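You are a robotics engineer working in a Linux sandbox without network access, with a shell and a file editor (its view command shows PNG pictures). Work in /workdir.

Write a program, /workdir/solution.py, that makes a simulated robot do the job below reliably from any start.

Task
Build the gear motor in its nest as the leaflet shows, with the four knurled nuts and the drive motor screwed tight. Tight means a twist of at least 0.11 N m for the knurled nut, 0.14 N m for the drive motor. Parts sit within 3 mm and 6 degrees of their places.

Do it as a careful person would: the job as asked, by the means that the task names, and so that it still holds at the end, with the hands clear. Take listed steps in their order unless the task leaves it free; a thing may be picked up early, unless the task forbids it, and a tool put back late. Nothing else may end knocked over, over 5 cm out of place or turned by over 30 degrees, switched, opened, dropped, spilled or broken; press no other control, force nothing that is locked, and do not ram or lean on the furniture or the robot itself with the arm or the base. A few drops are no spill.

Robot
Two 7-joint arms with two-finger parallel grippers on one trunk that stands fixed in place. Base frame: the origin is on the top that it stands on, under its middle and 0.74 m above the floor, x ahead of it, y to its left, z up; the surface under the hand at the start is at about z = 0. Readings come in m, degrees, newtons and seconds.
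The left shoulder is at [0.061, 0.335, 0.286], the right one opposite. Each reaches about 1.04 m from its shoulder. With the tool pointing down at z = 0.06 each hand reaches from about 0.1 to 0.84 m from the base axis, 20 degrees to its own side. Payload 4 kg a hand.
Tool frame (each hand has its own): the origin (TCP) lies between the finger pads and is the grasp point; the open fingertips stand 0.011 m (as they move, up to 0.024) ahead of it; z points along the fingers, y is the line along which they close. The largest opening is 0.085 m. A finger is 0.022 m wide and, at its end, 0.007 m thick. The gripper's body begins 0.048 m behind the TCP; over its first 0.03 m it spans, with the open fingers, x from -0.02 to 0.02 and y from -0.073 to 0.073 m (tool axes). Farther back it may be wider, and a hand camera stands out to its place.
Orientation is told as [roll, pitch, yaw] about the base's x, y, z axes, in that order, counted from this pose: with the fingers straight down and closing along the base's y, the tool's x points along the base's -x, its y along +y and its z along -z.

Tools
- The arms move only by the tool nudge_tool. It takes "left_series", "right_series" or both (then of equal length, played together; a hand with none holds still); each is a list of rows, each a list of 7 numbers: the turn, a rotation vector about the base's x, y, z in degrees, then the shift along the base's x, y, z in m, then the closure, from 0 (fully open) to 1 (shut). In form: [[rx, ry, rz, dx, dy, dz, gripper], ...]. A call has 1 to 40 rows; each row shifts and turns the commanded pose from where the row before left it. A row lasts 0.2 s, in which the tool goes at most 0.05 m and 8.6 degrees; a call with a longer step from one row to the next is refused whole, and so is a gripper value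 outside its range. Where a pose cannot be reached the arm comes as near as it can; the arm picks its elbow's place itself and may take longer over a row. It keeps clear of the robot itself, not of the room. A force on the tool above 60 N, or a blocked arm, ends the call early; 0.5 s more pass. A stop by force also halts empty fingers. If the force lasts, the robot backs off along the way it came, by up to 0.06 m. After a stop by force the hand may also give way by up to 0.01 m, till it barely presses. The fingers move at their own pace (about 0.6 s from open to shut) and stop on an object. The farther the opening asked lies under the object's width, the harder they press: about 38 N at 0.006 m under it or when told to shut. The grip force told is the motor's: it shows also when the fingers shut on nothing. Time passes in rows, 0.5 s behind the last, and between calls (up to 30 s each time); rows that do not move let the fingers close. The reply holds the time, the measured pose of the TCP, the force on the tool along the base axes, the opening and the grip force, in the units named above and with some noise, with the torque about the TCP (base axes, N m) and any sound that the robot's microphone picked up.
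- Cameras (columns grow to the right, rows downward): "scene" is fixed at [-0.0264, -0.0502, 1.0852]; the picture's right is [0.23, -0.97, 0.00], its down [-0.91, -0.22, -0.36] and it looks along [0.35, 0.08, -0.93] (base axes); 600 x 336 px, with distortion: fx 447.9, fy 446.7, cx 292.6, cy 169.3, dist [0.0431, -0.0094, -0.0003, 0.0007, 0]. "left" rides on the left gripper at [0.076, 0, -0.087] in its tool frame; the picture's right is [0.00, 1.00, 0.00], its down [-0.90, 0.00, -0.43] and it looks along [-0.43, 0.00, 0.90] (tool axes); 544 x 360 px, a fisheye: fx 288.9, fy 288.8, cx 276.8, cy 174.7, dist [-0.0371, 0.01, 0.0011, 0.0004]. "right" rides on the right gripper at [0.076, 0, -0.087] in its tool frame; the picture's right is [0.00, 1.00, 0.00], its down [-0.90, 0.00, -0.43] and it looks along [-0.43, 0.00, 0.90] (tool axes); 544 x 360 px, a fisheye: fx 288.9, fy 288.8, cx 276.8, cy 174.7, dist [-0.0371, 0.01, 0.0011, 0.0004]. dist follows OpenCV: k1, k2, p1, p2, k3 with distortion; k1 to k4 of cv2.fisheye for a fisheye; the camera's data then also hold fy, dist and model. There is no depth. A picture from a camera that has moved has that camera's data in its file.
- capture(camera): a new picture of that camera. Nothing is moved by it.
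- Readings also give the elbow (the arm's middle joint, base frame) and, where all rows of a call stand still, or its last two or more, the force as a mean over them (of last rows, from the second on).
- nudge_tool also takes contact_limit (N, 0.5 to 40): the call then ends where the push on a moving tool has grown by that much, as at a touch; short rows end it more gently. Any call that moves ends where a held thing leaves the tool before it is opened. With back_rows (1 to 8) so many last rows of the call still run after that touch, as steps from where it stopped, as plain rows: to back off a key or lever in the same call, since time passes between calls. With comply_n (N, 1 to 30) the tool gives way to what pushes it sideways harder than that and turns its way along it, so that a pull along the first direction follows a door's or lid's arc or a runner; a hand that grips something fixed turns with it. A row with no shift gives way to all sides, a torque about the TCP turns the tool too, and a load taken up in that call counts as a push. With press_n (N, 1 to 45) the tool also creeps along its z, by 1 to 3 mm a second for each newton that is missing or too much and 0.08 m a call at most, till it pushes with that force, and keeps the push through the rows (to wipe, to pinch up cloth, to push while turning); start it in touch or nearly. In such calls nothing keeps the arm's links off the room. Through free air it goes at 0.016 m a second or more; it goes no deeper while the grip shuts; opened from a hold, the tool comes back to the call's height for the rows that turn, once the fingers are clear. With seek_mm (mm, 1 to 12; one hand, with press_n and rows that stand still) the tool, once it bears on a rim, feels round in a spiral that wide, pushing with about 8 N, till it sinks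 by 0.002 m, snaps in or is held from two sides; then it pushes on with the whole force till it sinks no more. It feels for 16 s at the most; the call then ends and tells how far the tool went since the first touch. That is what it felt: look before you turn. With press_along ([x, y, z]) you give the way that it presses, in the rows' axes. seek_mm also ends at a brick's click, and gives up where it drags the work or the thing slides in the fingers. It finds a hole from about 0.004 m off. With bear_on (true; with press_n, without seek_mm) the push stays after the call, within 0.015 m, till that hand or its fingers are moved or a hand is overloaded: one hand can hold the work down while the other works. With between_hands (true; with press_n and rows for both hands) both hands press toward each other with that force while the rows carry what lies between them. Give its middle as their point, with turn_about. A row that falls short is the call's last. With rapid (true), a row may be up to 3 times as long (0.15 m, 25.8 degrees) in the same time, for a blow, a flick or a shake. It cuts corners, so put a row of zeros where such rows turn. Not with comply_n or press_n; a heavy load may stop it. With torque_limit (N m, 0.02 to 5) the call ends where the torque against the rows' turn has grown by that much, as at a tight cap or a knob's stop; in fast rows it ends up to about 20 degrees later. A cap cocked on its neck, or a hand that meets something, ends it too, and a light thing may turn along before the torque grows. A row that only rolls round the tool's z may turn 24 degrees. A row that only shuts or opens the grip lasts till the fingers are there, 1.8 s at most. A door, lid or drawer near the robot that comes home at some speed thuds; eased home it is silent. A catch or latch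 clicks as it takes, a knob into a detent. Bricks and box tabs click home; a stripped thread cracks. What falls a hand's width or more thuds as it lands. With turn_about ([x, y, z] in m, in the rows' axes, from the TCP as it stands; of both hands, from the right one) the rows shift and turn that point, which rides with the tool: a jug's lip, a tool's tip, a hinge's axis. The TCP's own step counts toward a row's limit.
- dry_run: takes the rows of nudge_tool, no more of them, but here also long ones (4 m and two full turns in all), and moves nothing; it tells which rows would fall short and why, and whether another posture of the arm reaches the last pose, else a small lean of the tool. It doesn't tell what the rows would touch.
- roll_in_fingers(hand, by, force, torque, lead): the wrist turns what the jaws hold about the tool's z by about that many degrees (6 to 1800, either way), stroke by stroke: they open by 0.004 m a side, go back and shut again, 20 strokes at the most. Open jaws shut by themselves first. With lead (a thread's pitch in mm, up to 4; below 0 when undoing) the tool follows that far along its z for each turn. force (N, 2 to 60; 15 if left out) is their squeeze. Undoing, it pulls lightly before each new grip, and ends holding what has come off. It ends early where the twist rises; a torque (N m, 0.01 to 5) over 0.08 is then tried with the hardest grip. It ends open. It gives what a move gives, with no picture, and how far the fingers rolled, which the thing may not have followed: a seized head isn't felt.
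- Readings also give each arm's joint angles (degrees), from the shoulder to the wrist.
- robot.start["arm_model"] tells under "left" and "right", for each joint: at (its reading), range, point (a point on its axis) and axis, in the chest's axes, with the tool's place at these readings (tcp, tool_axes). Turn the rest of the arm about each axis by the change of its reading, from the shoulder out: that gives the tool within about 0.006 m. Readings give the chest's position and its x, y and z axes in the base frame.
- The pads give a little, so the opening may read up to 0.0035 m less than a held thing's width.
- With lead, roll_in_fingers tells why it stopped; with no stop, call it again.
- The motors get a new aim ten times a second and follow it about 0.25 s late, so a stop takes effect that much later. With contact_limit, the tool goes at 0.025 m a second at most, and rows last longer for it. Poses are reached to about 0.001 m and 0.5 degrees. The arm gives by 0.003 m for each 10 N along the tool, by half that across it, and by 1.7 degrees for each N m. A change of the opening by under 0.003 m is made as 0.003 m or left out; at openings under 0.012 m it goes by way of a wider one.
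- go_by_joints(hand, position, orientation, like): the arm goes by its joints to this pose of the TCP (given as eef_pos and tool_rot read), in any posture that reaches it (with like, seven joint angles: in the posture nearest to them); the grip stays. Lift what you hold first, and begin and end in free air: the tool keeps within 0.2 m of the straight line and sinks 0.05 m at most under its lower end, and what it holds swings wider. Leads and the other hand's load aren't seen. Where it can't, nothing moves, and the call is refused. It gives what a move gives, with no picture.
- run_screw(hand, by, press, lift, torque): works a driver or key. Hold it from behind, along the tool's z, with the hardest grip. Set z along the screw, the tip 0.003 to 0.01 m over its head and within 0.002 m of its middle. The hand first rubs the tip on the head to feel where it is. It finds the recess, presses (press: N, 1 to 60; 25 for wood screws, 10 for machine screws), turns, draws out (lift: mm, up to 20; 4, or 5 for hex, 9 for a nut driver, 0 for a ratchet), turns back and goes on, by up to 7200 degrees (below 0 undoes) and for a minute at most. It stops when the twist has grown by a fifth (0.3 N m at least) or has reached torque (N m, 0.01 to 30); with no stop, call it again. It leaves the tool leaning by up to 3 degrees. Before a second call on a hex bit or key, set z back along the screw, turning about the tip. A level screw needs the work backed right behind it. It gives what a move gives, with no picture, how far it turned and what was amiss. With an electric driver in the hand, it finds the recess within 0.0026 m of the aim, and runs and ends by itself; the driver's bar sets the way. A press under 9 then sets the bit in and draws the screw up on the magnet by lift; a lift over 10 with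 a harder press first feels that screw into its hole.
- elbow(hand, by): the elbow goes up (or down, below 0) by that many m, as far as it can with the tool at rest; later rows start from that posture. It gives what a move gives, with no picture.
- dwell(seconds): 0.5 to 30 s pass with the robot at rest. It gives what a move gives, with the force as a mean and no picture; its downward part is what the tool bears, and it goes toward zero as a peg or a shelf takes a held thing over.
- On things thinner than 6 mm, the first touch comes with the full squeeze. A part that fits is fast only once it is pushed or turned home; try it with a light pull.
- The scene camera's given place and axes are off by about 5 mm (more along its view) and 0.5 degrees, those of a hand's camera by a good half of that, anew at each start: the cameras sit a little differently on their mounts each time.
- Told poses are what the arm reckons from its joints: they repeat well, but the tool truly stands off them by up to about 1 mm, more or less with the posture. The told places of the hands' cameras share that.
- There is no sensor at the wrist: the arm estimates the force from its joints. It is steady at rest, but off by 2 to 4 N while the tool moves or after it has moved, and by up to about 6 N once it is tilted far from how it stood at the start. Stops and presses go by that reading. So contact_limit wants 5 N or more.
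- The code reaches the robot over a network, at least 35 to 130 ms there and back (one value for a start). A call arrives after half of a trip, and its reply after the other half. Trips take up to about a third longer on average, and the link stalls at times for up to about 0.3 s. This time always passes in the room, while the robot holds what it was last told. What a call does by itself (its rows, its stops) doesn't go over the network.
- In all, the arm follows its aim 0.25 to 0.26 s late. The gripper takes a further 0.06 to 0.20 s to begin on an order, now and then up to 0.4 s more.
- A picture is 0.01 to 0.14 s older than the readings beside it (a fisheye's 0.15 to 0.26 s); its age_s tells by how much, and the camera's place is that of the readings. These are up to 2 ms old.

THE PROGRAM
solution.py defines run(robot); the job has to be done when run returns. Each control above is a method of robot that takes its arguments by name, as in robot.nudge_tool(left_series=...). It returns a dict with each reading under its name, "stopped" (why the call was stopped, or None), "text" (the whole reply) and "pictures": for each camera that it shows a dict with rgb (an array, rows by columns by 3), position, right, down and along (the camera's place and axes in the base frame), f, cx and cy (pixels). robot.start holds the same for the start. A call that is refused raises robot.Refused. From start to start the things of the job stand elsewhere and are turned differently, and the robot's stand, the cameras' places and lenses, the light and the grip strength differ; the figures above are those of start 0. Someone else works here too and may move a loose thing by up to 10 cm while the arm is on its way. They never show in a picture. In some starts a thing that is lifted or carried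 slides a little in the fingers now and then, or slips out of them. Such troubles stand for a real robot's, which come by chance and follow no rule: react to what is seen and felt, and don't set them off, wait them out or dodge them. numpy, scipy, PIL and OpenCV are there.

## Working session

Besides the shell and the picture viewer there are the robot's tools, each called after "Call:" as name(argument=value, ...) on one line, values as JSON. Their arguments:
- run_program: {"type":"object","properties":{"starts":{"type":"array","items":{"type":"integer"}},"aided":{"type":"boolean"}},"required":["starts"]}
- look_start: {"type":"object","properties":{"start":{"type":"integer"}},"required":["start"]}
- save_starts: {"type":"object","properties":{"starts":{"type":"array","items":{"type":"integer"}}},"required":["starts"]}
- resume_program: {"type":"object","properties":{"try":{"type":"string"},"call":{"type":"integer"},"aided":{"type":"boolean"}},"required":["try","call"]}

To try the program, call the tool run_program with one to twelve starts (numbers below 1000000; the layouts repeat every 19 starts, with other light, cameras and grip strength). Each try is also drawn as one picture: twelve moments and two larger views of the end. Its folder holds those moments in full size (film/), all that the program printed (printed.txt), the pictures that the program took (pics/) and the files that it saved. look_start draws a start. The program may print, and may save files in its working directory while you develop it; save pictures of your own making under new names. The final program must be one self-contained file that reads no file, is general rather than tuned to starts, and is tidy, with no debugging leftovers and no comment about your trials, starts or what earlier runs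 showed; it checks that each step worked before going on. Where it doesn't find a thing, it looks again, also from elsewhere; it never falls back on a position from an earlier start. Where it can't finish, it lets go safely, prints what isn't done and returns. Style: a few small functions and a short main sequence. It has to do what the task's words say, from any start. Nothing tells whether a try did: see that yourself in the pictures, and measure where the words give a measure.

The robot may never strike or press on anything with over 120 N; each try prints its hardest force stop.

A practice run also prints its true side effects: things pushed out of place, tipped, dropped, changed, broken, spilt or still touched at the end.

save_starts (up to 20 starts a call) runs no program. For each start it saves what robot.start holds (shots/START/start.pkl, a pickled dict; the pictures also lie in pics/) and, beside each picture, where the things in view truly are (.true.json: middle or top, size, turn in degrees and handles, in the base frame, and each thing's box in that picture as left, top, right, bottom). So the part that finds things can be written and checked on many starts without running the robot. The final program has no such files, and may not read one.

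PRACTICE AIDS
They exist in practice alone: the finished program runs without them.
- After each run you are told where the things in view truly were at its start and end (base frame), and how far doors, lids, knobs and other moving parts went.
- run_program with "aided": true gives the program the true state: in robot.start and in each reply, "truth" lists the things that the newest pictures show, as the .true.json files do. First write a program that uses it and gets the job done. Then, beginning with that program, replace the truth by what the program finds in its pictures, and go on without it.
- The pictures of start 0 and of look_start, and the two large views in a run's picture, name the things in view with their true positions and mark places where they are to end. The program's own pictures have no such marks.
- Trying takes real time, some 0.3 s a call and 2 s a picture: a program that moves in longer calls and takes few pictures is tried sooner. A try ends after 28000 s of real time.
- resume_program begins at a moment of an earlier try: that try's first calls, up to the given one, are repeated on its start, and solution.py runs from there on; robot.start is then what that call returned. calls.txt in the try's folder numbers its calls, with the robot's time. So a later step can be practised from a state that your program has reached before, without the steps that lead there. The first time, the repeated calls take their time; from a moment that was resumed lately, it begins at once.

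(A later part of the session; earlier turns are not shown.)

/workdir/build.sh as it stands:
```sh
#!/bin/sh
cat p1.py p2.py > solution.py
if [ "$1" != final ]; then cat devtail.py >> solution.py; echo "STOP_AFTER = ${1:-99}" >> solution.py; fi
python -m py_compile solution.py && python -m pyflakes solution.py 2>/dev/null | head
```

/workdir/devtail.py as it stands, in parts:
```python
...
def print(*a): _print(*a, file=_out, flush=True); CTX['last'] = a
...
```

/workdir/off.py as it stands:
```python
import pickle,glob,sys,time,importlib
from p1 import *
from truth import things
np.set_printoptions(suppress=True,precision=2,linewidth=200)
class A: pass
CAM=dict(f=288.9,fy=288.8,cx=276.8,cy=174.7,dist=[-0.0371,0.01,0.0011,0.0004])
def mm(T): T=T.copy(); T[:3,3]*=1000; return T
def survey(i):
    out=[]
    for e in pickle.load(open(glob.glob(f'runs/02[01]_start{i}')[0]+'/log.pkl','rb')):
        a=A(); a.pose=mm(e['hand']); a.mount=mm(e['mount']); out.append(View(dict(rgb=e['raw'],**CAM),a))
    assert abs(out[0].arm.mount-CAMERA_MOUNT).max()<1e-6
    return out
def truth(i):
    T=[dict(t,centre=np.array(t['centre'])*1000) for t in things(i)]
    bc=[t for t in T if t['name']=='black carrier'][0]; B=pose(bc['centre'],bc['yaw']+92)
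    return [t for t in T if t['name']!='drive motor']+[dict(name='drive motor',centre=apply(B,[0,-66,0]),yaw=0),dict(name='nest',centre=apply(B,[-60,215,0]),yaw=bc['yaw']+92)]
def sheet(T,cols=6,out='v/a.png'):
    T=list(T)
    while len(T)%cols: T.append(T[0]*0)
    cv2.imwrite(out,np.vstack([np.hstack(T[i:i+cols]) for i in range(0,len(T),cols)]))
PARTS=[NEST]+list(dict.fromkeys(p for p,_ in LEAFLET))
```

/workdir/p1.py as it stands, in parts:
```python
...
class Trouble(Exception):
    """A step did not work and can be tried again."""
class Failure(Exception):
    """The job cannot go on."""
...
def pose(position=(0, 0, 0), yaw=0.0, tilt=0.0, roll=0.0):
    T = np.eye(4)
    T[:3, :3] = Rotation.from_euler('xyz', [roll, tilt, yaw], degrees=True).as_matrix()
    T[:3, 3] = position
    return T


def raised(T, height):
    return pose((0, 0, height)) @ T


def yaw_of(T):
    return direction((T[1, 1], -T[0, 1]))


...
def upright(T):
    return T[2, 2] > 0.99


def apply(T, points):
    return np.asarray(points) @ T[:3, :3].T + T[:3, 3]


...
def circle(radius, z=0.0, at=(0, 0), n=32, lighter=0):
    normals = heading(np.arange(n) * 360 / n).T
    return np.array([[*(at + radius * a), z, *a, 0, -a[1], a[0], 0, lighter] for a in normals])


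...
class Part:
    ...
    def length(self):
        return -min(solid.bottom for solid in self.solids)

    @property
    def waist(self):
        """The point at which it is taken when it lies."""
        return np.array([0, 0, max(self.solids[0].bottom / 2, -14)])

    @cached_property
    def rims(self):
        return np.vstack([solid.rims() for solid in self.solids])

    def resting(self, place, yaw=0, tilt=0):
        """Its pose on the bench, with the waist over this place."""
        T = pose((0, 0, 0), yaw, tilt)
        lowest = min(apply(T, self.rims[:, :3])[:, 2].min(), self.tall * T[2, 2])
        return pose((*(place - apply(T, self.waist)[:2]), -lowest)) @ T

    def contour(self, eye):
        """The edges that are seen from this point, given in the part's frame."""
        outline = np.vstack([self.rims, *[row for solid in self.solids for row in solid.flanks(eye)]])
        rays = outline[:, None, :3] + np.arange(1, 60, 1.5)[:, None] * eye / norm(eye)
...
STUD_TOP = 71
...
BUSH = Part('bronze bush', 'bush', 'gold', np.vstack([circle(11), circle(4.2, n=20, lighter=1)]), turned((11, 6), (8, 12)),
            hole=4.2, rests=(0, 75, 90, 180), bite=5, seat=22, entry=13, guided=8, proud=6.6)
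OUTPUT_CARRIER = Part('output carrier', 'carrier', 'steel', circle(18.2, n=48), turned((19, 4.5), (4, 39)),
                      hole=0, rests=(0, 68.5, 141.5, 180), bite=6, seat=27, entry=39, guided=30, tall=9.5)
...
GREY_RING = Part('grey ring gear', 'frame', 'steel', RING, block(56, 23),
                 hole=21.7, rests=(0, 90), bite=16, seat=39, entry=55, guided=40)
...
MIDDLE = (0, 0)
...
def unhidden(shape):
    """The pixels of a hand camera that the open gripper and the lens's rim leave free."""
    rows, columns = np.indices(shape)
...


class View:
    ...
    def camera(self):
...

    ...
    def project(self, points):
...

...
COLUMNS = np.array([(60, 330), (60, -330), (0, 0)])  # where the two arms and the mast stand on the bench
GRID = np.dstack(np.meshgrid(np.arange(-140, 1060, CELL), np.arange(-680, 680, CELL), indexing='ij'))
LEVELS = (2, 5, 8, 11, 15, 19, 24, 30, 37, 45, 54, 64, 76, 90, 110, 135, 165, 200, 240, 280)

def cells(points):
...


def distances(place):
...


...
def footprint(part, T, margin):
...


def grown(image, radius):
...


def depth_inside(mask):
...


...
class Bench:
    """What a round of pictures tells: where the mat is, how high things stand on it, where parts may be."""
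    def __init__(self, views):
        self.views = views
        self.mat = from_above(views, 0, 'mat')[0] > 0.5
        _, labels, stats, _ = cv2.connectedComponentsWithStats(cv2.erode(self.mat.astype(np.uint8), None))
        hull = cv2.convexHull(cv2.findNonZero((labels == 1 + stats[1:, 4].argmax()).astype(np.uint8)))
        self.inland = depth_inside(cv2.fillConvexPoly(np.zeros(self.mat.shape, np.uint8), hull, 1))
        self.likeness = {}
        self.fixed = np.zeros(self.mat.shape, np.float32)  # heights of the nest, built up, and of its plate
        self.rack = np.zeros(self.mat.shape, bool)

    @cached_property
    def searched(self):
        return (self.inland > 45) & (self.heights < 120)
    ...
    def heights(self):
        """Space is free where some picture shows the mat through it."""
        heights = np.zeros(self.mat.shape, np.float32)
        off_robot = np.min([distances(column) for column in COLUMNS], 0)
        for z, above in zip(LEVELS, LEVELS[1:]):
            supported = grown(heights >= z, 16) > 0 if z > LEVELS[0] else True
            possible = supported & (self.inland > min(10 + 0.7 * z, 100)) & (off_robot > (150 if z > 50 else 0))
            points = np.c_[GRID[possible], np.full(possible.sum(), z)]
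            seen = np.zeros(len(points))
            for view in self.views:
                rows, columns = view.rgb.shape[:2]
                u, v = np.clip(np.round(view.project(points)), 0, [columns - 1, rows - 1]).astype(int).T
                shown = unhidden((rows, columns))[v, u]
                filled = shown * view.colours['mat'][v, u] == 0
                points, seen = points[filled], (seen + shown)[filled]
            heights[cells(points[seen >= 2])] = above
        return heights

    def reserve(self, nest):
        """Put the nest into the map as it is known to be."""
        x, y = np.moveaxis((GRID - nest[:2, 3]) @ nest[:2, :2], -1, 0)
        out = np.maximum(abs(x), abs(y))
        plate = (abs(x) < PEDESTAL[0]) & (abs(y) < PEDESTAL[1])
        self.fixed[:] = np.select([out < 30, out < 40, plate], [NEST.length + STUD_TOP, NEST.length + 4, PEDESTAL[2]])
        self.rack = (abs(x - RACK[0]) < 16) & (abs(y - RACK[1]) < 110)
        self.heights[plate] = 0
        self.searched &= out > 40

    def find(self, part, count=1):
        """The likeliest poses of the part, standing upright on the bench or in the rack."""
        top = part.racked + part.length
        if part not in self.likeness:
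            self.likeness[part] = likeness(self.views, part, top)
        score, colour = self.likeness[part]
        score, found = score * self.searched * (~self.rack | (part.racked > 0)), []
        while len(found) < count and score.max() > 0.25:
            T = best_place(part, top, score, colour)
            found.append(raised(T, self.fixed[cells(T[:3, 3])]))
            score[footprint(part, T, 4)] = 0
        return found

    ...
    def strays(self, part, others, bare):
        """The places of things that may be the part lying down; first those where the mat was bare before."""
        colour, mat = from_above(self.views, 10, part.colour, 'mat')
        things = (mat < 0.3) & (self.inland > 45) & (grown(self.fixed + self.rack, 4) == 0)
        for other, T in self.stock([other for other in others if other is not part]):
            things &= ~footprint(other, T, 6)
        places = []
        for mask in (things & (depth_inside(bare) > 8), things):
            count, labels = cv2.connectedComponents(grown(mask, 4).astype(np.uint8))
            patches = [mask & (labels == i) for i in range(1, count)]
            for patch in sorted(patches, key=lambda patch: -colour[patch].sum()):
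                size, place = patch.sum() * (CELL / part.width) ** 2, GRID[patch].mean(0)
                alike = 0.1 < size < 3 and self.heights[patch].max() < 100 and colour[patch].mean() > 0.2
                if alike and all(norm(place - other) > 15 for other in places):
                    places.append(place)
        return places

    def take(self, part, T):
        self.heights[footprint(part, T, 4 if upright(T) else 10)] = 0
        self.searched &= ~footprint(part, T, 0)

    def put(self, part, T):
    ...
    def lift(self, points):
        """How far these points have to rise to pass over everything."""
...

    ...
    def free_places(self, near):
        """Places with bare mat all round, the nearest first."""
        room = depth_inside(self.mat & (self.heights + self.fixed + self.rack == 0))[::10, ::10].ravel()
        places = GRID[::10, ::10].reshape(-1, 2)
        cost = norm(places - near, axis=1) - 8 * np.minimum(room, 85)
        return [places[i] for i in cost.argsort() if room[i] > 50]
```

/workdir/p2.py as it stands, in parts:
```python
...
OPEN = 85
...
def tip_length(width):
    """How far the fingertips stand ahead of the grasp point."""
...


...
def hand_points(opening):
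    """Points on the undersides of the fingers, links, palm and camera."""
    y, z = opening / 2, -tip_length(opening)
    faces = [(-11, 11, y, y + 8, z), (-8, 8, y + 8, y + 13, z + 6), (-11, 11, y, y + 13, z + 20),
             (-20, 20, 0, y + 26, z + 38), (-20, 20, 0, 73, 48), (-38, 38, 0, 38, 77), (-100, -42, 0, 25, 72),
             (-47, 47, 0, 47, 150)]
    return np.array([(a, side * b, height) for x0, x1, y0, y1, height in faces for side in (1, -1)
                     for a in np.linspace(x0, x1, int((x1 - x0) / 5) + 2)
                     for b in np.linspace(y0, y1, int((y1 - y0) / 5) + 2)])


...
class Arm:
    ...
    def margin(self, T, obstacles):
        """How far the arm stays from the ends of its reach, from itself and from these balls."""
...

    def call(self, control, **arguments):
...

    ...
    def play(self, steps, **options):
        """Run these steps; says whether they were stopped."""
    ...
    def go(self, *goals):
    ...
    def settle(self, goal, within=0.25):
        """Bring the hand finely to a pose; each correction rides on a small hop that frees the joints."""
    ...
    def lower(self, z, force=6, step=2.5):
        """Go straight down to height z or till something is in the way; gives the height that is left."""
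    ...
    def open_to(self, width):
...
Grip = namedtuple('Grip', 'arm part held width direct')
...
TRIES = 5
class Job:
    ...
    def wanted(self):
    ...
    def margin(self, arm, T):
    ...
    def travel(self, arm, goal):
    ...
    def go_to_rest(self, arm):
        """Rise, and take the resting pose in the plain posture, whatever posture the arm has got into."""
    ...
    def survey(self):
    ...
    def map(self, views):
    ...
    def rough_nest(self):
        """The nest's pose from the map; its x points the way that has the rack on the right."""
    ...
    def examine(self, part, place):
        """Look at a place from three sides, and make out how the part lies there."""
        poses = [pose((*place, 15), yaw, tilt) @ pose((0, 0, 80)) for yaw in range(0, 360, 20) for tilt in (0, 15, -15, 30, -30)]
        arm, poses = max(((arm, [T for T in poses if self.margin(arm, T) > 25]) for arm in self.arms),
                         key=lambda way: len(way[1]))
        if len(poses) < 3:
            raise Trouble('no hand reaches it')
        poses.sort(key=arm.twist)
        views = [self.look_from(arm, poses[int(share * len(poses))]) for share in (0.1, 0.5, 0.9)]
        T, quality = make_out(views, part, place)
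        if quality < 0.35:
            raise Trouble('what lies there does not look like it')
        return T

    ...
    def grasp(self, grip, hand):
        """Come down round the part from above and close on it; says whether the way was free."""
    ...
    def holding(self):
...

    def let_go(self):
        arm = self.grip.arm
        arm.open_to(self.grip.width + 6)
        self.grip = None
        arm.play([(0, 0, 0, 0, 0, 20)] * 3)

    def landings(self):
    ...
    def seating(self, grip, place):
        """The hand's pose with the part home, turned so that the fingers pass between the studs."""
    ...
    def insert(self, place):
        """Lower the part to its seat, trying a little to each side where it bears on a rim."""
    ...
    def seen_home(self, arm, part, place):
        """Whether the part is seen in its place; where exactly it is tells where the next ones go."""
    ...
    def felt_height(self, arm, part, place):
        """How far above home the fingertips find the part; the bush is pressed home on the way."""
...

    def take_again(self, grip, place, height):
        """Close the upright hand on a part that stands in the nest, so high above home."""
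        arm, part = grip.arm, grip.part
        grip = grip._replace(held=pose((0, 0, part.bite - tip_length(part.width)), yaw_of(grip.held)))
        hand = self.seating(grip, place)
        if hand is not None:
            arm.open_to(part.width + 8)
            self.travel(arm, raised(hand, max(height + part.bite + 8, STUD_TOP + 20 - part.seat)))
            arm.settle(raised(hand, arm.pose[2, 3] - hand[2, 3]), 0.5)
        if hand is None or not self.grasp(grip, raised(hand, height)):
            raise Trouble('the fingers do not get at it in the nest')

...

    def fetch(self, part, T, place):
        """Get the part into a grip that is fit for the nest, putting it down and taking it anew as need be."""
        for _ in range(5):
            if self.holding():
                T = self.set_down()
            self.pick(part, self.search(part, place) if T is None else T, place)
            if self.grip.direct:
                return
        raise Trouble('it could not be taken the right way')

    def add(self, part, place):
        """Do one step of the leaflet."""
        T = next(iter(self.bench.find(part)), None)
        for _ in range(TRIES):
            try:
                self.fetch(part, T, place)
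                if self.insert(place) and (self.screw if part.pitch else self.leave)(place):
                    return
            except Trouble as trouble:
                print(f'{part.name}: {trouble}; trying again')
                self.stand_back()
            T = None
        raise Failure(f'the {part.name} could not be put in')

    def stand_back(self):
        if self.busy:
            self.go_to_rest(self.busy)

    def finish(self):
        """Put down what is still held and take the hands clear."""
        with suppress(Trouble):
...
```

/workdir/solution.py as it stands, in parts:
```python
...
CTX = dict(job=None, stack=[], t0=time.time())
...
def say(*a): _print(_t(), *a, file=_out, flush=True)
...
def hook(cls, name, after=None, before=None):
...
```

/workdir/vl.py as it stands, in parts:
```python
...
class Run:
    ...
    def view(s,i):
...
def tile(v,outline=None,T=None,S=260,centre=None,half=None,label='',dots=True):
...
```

```bash
cd /workdir && cat > t_x.py <<'E'
from vl import *
r=Run('025_start4'); 
m=r.L['maps']; print(len(m))
idx=[i for i,e in enumerate(r.meta) if e['tag']=='survey' and 520<e['t']<600]
p=np.array([737,-119,10.])
tiles=[]
for i in idx:
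    v=r.view(i); uv=v.project(p)
    if 30<uv[0]<510 and 20<uv[1]<300 and unhidden(v.rgb.shape[:2])[int(uv[1]),int(uv[0])]>0: tiles.append((norm(v.camera[:3,3]-p),tile(v,centre=p,half=110,S=330,label=f'v{i}')))
tiles=[t for _,t in sorted(tiles,key=lambda t:t[0])][:3]
H=m[2]['heights'] if len(m)>2 else m[-1]['heights']
hm=cv2.applyColorMap(np.clip(H*1.0,0,255).astype(np.uint8),cv2.COLORMAP_JET)[::-1,::-1].copy()
c=cells(p); cv2.circle(hm,(hm.shape[1]-1-int(c[1]),hm.shape[0]-1-int(c[0])),6,(255,255,255),1)
hm=cv2.resize(hm,(374,330))
cv2.imwrite('v/a.png',np.hstack(tiles+[hm]))
for t in r.meta[idx[0]]['truth']: 
    if t['foot_top_z'][1]>0.06: print(t['name'],t['centre'],t['foot_top_z'],t.get('size'))
E
python t_x.py; grep -n "6[23][0-9]\.[0-9] s" runs/025_start4/calls.txt
```

```text
6
output flange [0.341, 0.001, 0.068] [0.032, 0.103] [0.056, 0.056, 0.071]
bronze bush [0.341, -0.001, 0.052] [0.039, 0.066] [0.022, 0.021, 0.018]
black carrier [0.4, -0.215, 0.049] [0.037, 0.061] [0.038, 0.038, 0.024]
364:364 621.7 s nudge_tool
365:365 622.8 s dwell
366:366 622.9 s capture
367:367 629.9 s nudge_tool
368:368 631.3 s nudge_tool
369:369 635.4 s go_by_joints
370:370 636.9 s go_by_joints
371:371 637.9 s go_by_joints
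```

View /workdir/v/a.png

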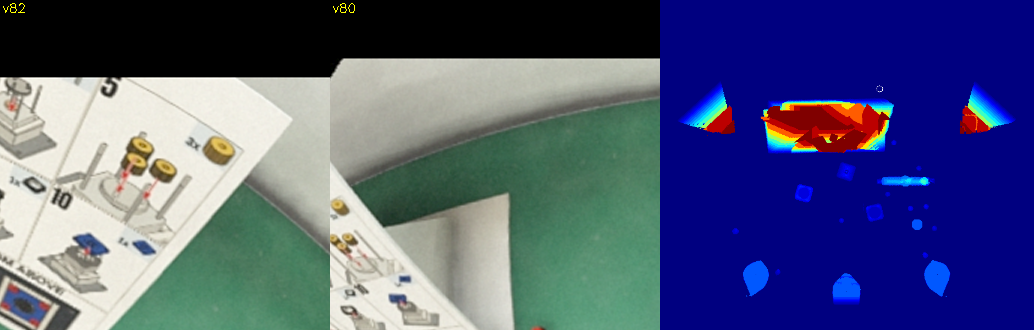

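```bash
cd /workdir && for s in 14 1 10; do grep -B3 -A4 "does not look" runs/025_start$s/log.txt | cut -c1-150 | grep -v "^--"; echo; done; cat off.py; cat t_plan.py
```

```text
  940   plan [308. -78.  10.] y-0.0 left tw-1 t-0 direct room 4.0 m151 
  947    fit sight v102 q1.00 d [0.69 0.2  0.  ] y-0.0 z10.0
  950    fit sight v103 q0.52 d [ 0.03 -0.03  0.24] y-0.0 z10.2
  950    TROUBLE ['pick', 'sight'] what lies there does not look like it
white planet gear: what lies there does not look like it; trying again
 1042 survey 18
 1042   plan [246.  -4.  10.] y-0.0 right tw15 t-0 direct room 4.0 m127 
 1057    fit sight v122 q1.00 d [ 0.78 -0.15  0.  ] y-0.0 z10.0
 1060    fit sight v123 q0.99 d [-0.02  0.26  1.54] y-0.0 z11.5

  713   plan [394. 316.  23.] y-63.6 left tw29 t-0 direct room 10.0 m98 
  717    fit sight v76 q1.00 d [-0.34  0.25  0.  ] y-0.8 z23.0
  720    fit sight v77 q0.50 d [-0.01  0.04  0.36] y0.0 z23.4
  720    TROUBLE ['pick', 'sight'] what lies there does not look like it
grey ring gear: what lies there does not look like it; trying again
  791 survey 15
  805   plan [354. 354.  23.] y-64.8 left tw21 t-0 direct room 10.0 m59 
  808    fit sight v93 q1.00 d [-0.13 -0.48  0.  ] y-0.9 z23.0
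  811    fit sight v94 q0.88 d [-0.61 -0.    0.4 ] y-0.1 z23.4

 1255   plan [ 270. -406.   16.] y-8.1 right tw9 t-15 RESTAGE room 10.0 m66 
 1259    fit sight v151 q0.97 d [ 0.54 -0.1   0.  ] y0.7 z16.0
 1262    fit sight v152 q0.49 d [-0.08  0.01 -0.19] y0.0 z15.8
 1262    TROUBLE ['pick', 'sight'] what lies there does not look like it
black ring gear: what lies there does not look like it; trying again
 1351 survey 18
 1351   plan [ 302. -352.   16.] y-6.5 right tw-1 t-15 RESTAGE room 10.0 m86 
 1366    fit sight v171 q0.97 d [ 0.32 -0.09  0.  ] y0.2 z16.0
 1369    fit sight v172 q0.97 d [-0.02  0.02 -0.02] y-0.1 z16.0

import pickle,glob,sys,time,importlib
from p1 import *
from truth import things
np.set_printoptions(suppress=True,precision=2,linewidth=200)
class A: pass
CAM=dict(f=288.9,fy=288.8,cx=276.8,cy=174.7,dist=[-0.0371,0.01,0.0011,0.0004])
def mm(T): T=T.copy(); T[:3,3]*=1000; return T
def survey(i):
    out=[]
    for e in pickle.load(open(glob.glob(f'runs/02[01]_start{i}')[0]+'/log.pkl','rb')):
        a=A(); a.pose=mm(e['hand']); a.mount=mm(e['mount']); out.append(View(dict(rgb=e['raw'],**CAM),a))
    assert abs(out[0].arm.mount-CAMERA_MOUNT).max()<1e-6
    return out
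def truth(i):
    T=[dict(t,centre=np.array(t['centre'])*1000) for t in things(i)]
    bc=[t for t in T if t['name']=='black carrier'][0]; B=pose(bc['centre'],bc['yaw']+92)
    return [t for t in T if t['name']!='drive motor']+[dict(name='drive motor',centre=apply(B,[0,-66,0]),yaw=0),dict(name='nest',centre=apply(B,[-60,215,0]),yaw=bc['yaw']+92)]
def sheet(T,cols=6,out='v/a.png'):
    T=list(T)
    while len(T)%cols: T.append(T[0]*0)
    cv2.imwrite(out,np.vstack([np.hstack(T[i:i+cols]) for i in range(0,len(T),cols)]))
PARTS=[NEST]+list(dict.fromkeys(p for p,_ in LEAFLET))
from off import *
exec(open('p2.py').read())
class R: start={}
for i in eval(sys.argv[1]):
    V=survey(i); J=Job(R); J.map(V); N=J.rough_nest(); J.nest=N; J.map(V); B=J.bench
    for a in J.arms: a.nest=N
    tr=truth(i); out=[]; t0=time.time(); tn=[t for t in tr if t['name']=='nest'][0]
    for part,place in LEAFLET:
        T=next(iter(B.find(part)),None)
        if T is None: out.append(part.name+' NONE'); continue
        near=min(tr,key=lambda t:norm(T[:2,3]-t['centre'][:2]))
        if near['name']!=part.name and norm(T[:2,3]-near['centre'][:2])<15: out.append(f'{part.name} WRONG {near["name"]}')
        G=list(islice(((g,h) for g,h in J.grips(part,T,[]) if not g.direct or J.seating(g,place) is not None),1))
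        if not G: out.append(f'{part.name} {T[:2,3]} NO GRIP'); B.take(part,T); continue
        g,h=G[0]; r=B.room(part,T)(apply(h,hand_points(g.width+8))); m=min(J.margin(g.arm,x) for x in (h,h@OVERLOOK)); J.busy=g.arm
        if r<6 or m<25 or not g.direct: out.append(f'{part.name[:12]}{T[:2,3].astype(int)} {g.arm.side[0]} tw{g.arm.twist(h):.0f} t{tilt_of(h):.0f}{"" if g.direct else "*"} r{r:.0f} m{m:.0f}')
        B.take(part,T)
    print(i,'yaw %.0f (%.0f)'%(yaw_of(N),wrap(tn['yaw'])),'%.0fs'%(time.time()-t0),' | '.join(out),flush=True)
```

```bash
cd /workdir && cp p1.py old/p1_v25.py && cp p2.py old/p2_v25.py && python - <<'E'
s=open('p1.py').read()
s=s.replace('''    @cached_property
    def searched(self):
        return (self.inland > 45) & (self.heights < 120)
''','''    @cached_property
    def open_area(self):
        """The mat, without its border and without what lies behind tall things such as the leaflet."""
        hidden = np.maximum.accumulate((self.heights > 200).astype(np.uint8), axis=0)
        return (self.inland > 45) & (self.heights < 120) & (cv2.dilate(hidden, np.ones((1, 31))) == 0)
''')
s=s.replace('''        self.rack = np.zeros(self.mat.shape, bool)

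''','''        self.rack = np.zeros(self.mat.shape, bool)
        self.used = np.zeros(self.mat.shape, bool)         # where nothing is to be had

''')
s=s.replace("        self.searched &= out > 40\n","        self.used |= out < 41\n")
s=s.replace("score, found = score * self.searched * (~self.rack | (part.racked > 0)), []","score, found = score * (self.open_area & ~self.used & (~self.rack | (part.racked > 0))), []")
s=s.replace("things = (mat < 0.3) & (self.inland > 45) & (grown","things = (mat < 0.3) & self.open_area & (grown")
s=s.replace("        self.searched &= ~footprint(part, T, 0)\n","        self.used |= footprint(part, T, 0)\n")
s=s.replace("room = depth_inside(self.mat & (self.heights + self.fixed + self.rack == 0))","room = depth_inside(self.mat & self.open_area & (self.heights + self.fixed + self.rack == 0))")
open('p1.py','w').write(s)
E
grep -n "searched" p1.py p2.py t_*.py | head
cat > t_y.py <<'E'
from off import *
exec(open('p2.py').read())
class R: start={}
T=[]
for i in eval(sys.argv[1]):
    V=survey(i); J=Job(R); J.map(V); N=J.rough_nest(); J.nest=N; J.map(V); B=J.bench
    d=depth_inside(B.open_area); tr=truth(i)
    print(i,sorted([(int(d[cells(t['centre'])]),t['name']) for t in tr])[:2], len(B.free_places(N[:2,3])),flush=True)
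    hm=cv2.applyColorMap(np.clip(B.heights,0,255).astype(np.uint8),cv2.COLORMAP_JET); hm[~B.open_area]//=2; hm[~B.open_area]+=60
    for t in tr: cv2.circle(hm,tuple(int(c) for c in cells(t['centre'])[::-1]),3,(255,255,255),-1)
    T.append(cv2.resize(hm[::-1,::-1],None,fx=0.42,fy=0.42,interpolation=cv2.INTER_AREA))
sheet(T,5,sys.argv[2])
E
(python t_y.py "range(10)" v/a.png > /tmp/a.txt &  python t_y.py "range(10,19)" v/b.png > /tmp/b.txt; wait); cat /tmp/a.txt /tmp/b.txt; python -c "
import cv2,numpy as np
cv2.imwrite('v/a.png',np.vstack([cv2.imread('v/a.png'),cv2.imread('v/b.png')]))"
```

```text
t_det.py:7:        B.find(part); s,c=B.likeness[part]; s=s*B.searched
t_det.py:18:        if part.square and part is not NEST or part in (BUSH,OUTPUT_CARRIER): B.searched&=~footprint(part,P[0][0],0)
t_g.py:7:        m=distances(pose(P))<14; X=best_place(NUT,s*m,c); print(i,P,t['tilt'],X[:2,3],(s*m).max(),B.heights[cells(P)],B.searched[cells(P)])
0 [(122, 'knurled nut'), (142, 'knurled nut')] 658
1 [(48, 'motor plate'), (74, 'knurled nut')] 597
2 [(20, 'white planet gear'), (70, 'grey ring gear')] 592
3 [(36, 'bronze bush'), (90, 'knurled nut')] 569
4 [(18, 'motor plate'), (39, 'knurled nut')] 704
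5 [(102, 'brass planet gear'), (108, 'grey ring gear')] 679
6 [(21, 'drive motor'), (52, 'black carrier')] 604
7 [(61, 'white planet gear'), (70, 'white planet gear')] 617
8 [(2, 'knurled nut'), (49, 'white planet gear')] 512
9 [(44, 'brass planet gear'), (50, 'white planet gear')] 660
10 [(61, 'brass planet gear'), (104, 'brass planet gear')] 662
11 [(63, 'black ring gear'), (84, 'white planet gear')] 619
12 [(65, 'white planet gear'), (84, 'bronze bush')] 490
13 [(56, 'black ring gear'), (66, 'output carrier')] 697
14 [(42, 'grey ring gear'), (97, 'black ring gear')] 605
15 [(60, 'grey ring gear'), (135, 'motor plate')] 718
16 [(72, 'brass planet gear'), (83, 'brass planet gear')] 403
17 [(72, 'black ring gear'), (92, 'output carrier')] 623
18 [(46, 'knurled nut'), (54, 'white planet gear')] 600
```

View /workdir/v/a.png

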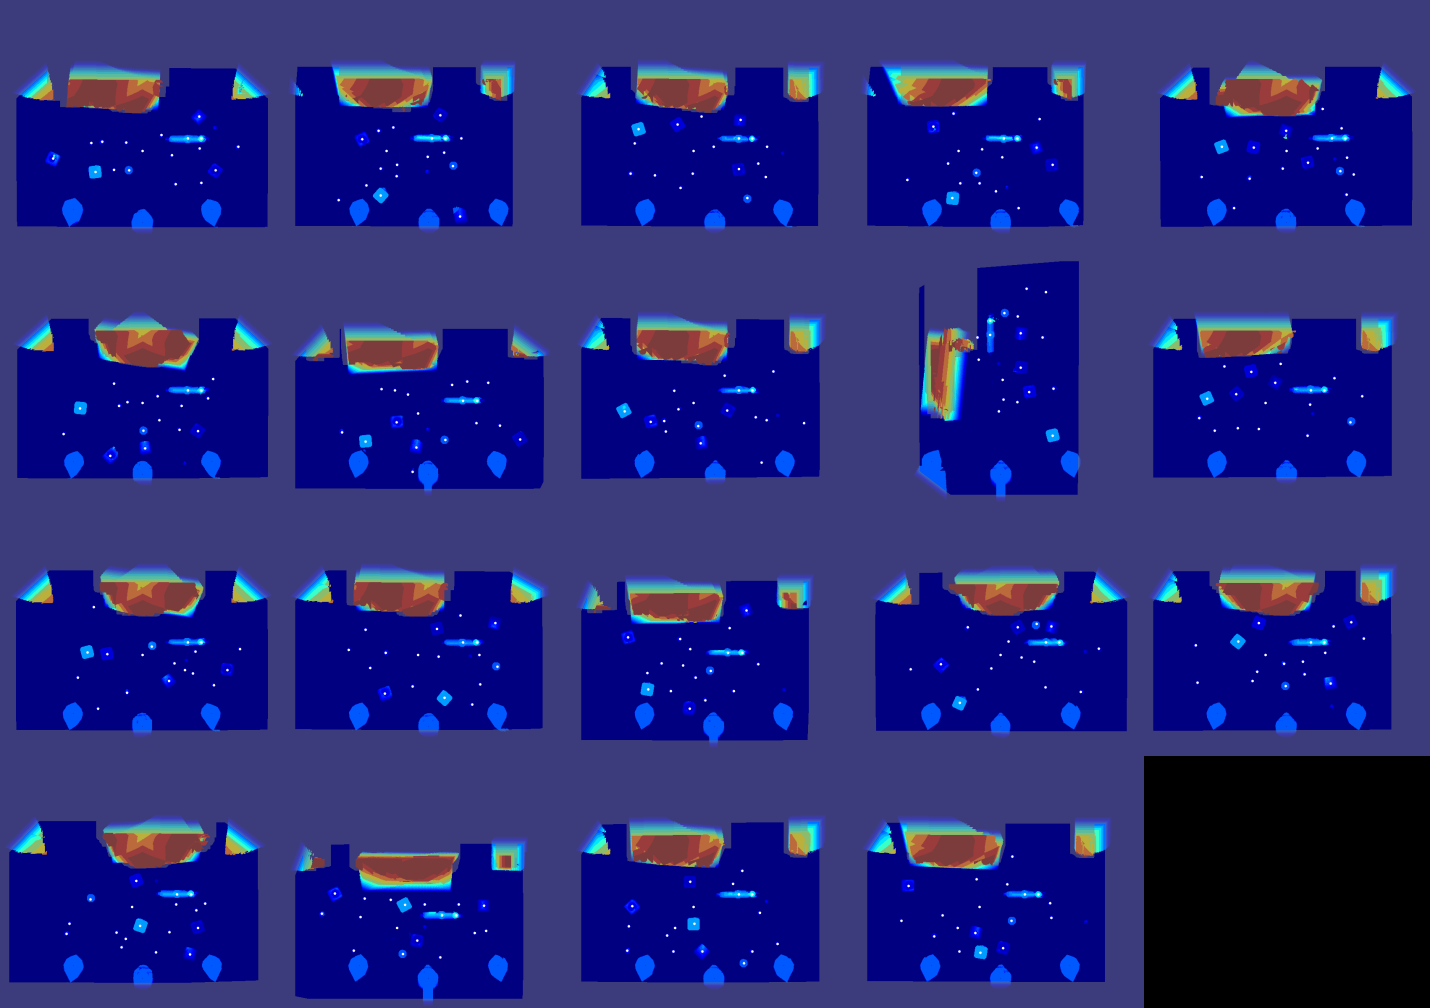

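```bash
cd /workdir && cp old/p1_v25.py p1.py && python - <<'E'
s=open('p1.py').read()
s=s.replace("alike = 0.1 < size < 3 and self.heights[patch].max() < 100 and","alike = 0.1 < size < 3 and 0 < self.heights[patch].max() < 100 and")
open('p1.py','w').write(s)
E
cat > t_z.py <<'E'
from vl import *
exec(open('p2.py').read())
class R: start={}
for name,k,part,n in (('025_start4',2,BUSH,1),('025_start13',1,OUTPUT_CARRIER,2),('025_start10',1,OUTPUT_CARRIER,2),('025_start10',2,OUTPUT_CARRIER,2),('025_start3',-1,GREY_RING,6)):
    r=Run(name); m=r.L['maps']; J=Job(R); J.nest=m[-1]['nests'][0]; J.steps=J.steps[n:]
    J.map([r.view(i) for i in m[1]['views']]); bare=J.bench.mat
    k=k+1 if k>0 else k
    J.map([r.view(i) for i in m[k]['views']]); B=J.bench
    S=B.strays(part,J.wanted(),bare); print(name,k,len(m),S,[B.heights[distances(s)<8].max() for s in S])
    print('   small', [(t['name'][:5],int(Bench(B.views).heights[distances(np.array(t['centre'][:2])*1000)<6].max())) for t in r.meta[m[k]['views'][3]]['truth'] if 'planet' in t['name'] and t['centre'][2]<0.02][:3])
E
python t_z.py; grep -h strays runs/025_start{13,10,3,18}/log.txt
```

```text
025_start4 3 6 [] []
   small [('brass', 30), ('brass', 24), ('brass', 24)]
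025_start13 2 3 [array([ 481.36, -168.7 ])] [np.float32(53.0)]
   small [('brass', 30), ('brass', 30), ('brass', 24)]
025_start10 2 5 [array([449.23, 108.12])] [np.float32(53.0)]
   small [('brass', 19), ('brass', 19), ('brass', 24)]
025_start10 3 5 [array([421.79,  77.82])] [np.float32(53.0)]
   small [('brass', 19), ('brass', 19), ('brass', 19)]
025_start3 -1 4 [array([ 49.13, 332.2 ]), array([10.54,  0.19]), array([453.55, 319.74])] [np.float32(54.0), np.float32(54.0), np.float32(23.0)]
   small [('white', 24), ('white', 24), ('white', 30)]
  528    strays [[   7.19  531.83]
```

```bash
cd /workdir && python - <<'E'
s=open('p1.py').read()
s=s.replace('''        things = (mat < 0.3) & (self.inland > 45) & (grown(self.fixed + self.rack, 4) == 0)
''','''        things = (mat < 0.3) & (self.inland > 45) & (OFF_ROBOT > 75) & (grown(self.fixed + self.rack, 4) == 0)
''')
s=s.replace('''        off_robot = np.min([distances(column) for column in COLUMNS], 0)
''','')
s=s.replace("(off_robot > (150 if z > 50 else 0))","(OFF_ROBOT > (150 if z > 50 else 0))")
s=s.replace('''LEVELS = (2,''','''OFF_ROBOT = np.min([norm(GRID - column, axis=-1) for column in COLUMNS], 0)
LEVELS = (2,''')
open('p1.py','w').write(s)

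s=open('p2.py').read()
a=s.index("    def take_again(self"); b=s.index("    def fetch(self")
s=s[:a]+'''    def take_again(self, grip, place, height, deeper=0):
        """Close the upright hand on a part that stands in the nest, so high above home."""
        arm, part = grip.arm, grip.part
        grip = grip._replace(held=pose((0, 0, part.bite + deeper - tip_length(part.width)), yaw_of(grip.held)))
        hand = self.seating(grip, place)
        if hand is not None:
            arm.open_to(part.width + 8)
            self.travel(arm, raised(hand, deeper + max(height + part.bite + 8, STUD_TOP + 20 - part.seat)))
            arm.settle(raised(hand, arm.pose[2, 3] - hand[2, 3]), 0.5)
        if hand is None or not self.grasp(grip, raised(hand, height)):
            raise Trouble('the fingers do not get at it in the nest')

    def leave(self, grip, place):
        """Let go of the part, and feel and see whether it is home; if it stands too high or leans, take it out again."""
        arm, part = grip.arm, grip.part
        planet = part.kind == 'planet'
        self.let_go()
        if planet and self.seen_home(arm, part, place):
            return True
        height = self.felt_height(arm, part, place)
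        if height < 1.5:
            return height > -2 and (self.seen_home(arm, part, place) or not planet)
        self.take_again(grip, place, height, np.clip(height - planet * part.proud, 0, 10))
        arm.go(*[raised(arm.pose, z) for z in range(5, 75, 5)])
        return False

    def screw(self, grip, place):
        """Turn the part in till it is tight and feel that it has come down; if not, undo it again."""
        arm, part = grip.arm, grip.part
        if not (self.holding() and upright(arm.pose)):
            self.let_go()
            height = self.felt_height(arm, part, place)
            if height < -2:
                return False
            self.take_again(grip, place, height)
        turned, tight = 0, False
        while not tight and turned < 360 * (part.proud / part.pitch + 3):
            reply = arm.call('roll_in_fingers', hand=arm.side, by=720, lead=part.pitch, torque=part.torque)
            turned += max(reply['fingers rolled'], 90)
            tight = 'torque' in (reply['stopped'] or '')
        self.let_go()
        self.go_to_rest(arm)
        height = self.felt_height(arm, part, place)
        if height < 1:
            if tight or height < -2:
                return height > -2
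        self.take_again(grip, place, height)
        for _ in range(5):
            arm.call('roll_in_fingers', hand=arm.side, by=-720, lead=-part.pitch, torque=2 * part.torque)
            if arm.width < part.width + 2:
                self.go_to_rest(arm)
                return False
        self.let_go()
        raise Failure(f'the {part.name} is stuck')

'''+s[b:]
a=s.index("    def add(self"); b=s.index("    def stand_back(self")
s=s[:a]+'''    def add(self, part, place):
        """Do one step of the leaflet. A part that gets lost is first looked for at its place in the nest."""
        secure = self.screw if part.pitch else self.leave
        T, grip, lost = next(iter(self.bench.find(part)), None), None, False
        for _ in range(TRIES):
            try:
                if lost and secure(grip, place):
                    return
                self.fetch(part, T, place)
                grip, lost = self.grip, False
                if self.insert(place) and secure(grip, place):
                    return
            except Trouble as trouble:
                print(f'{part.name}: {trouble}; trying again')
                self.stand_back()
                lost = grip is not None and not self.holding()
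            T = None
        raise Failure(f'the {part.name} could not be put in')

'''+s[b:]
s=s.replace('''    def let_go(self):
        arm = self.grip.arm
        arm.open_to(self.grip.width + 6)
        self.grip = None
        arm.play([(0, 0, 0, 0, 0, 20)] * 3)
''','''    def let_go(self):
        grip, self.grip = self.grip, None
        if grip:
            grip.arm.open_to(grip.width + 6)
            grip.arm.play([(0, 0, 0, 0, 0, 20)] * 3)
''')
s=s.replace('''        arm, poses = max(((arm, [T for T in poses if self.margin(arm, T) > 25]) for arm in self.arms),''','''        poses = [T for T in poses if self.bench.lift(apply(T, hand_points(OPEN))) < 80]
        arm, poses = max(((arm, [T for T in poses if self.margin(arm, T) > 25]) for arm in self.arms),''')
s=s.replace('''(-100, -42, 0, 25, 72),
             (-47, 47, 0, 47, 150)]''','''(-100, -42, 0, 25, 72),
             (-47, 47, 0, 47, 150), (-47, 47, 0, 47, 230)]''')
open('p2.py','w').write(s)
E
cat > bushtail.py <<'E'


# ======== bush experiment
RNG = np.random.default_rng()
def variant(job, kind, place):
    arm, part = job.grip[:2]
    hand = job.seating(job.grip, place)
    arm.go(raised(hand, 22)); arm.settle(raised(hand, 14))
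    z0 = hand[2, 3]; h = lambda: arm.pose[2, 3] - z0
    if kind == 'A':
        arm.lower(z0 + 5.6, 7)
        if h() > 6.4: arm.play([np.zeros(6)] * 3, press_n=14, seek_mm=1.5)
    if kind == 'B':
        if arm.play([(0, 0, 0, 0, 0, -1)] * 9, contact_limit=5): arm.play([np.zeros(6)] * 3, press_n=10, seek_mm=1.5)
    if kind == 'C':
        arm.play([np.zeros(6)] * 3, press_n=9, seek_mm=1.0)
    if kind == 'D':
        arm.play([np.zeros(6)] * 3, press_n=9, seek_mm=2.5)
    return h()
_touch = Job.touch
def _first(arm, r, z, force=6, step=2.5):
    if CTX['stack'][-2] == 'touch' and step == 2: CTX['first'] = r - 5
hook(Arm, 'lower', _first)
def experiment(job):
    part, place = BUSH, MIDDLE
    arm = job.busy; k0 = RNG.integers(4)
    for k in range(8):
        kind = 'ABCD'[(k + k0) % 4]
        grip = Grip(arm, part, pose(), part.width, True)
        job.take_again(grip, place, 0)
        arm.go(*[raised(arm.pose, z) for z in range(5, 30, 5)])
        e = RNG.normal(0, 0.45, 2)
        job.grip = job.grip._replace(held=pose((*e, 0)) @ job.grip.held)
        t = arm.readings['t']; h = variant(job, kind, place); t = arm.readings['t'] - t
        job.let_go()
        height = job.felt_height(arm, part, place)
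        say('TRIAL', kind, 'e', e, 'hand %.1f first %.1f final %.1f t %.0f' % (h, CTX['first'], height, t))
        if height > 1.5:
            try:
                job.take_again(grip, place, height, np.clip(height, 0, 10)); arm.go(*[raised(arm.pose, z) for z in range(5, 75, 5)])
            except Trouble: job.stand_back()
            job.add(part, place); arm = job.busy
_finish = Job.finish
def finish(job):
    global STOP_AFTER
    STOP_AFTER = 99; job.steps.insert(0, (BUSH, MIDDLE))
    try: experiment(job)
    except (Trouble, Failure) as e: say('EXPERIMENT ENDED', e)
    _finish(job)
Job.finish = finish
E
./build.sh 2 && cat bushtail.py >> solution.py && python -m pyflakes solution.py
```

```text
python3.13: No module named pyflakes
```

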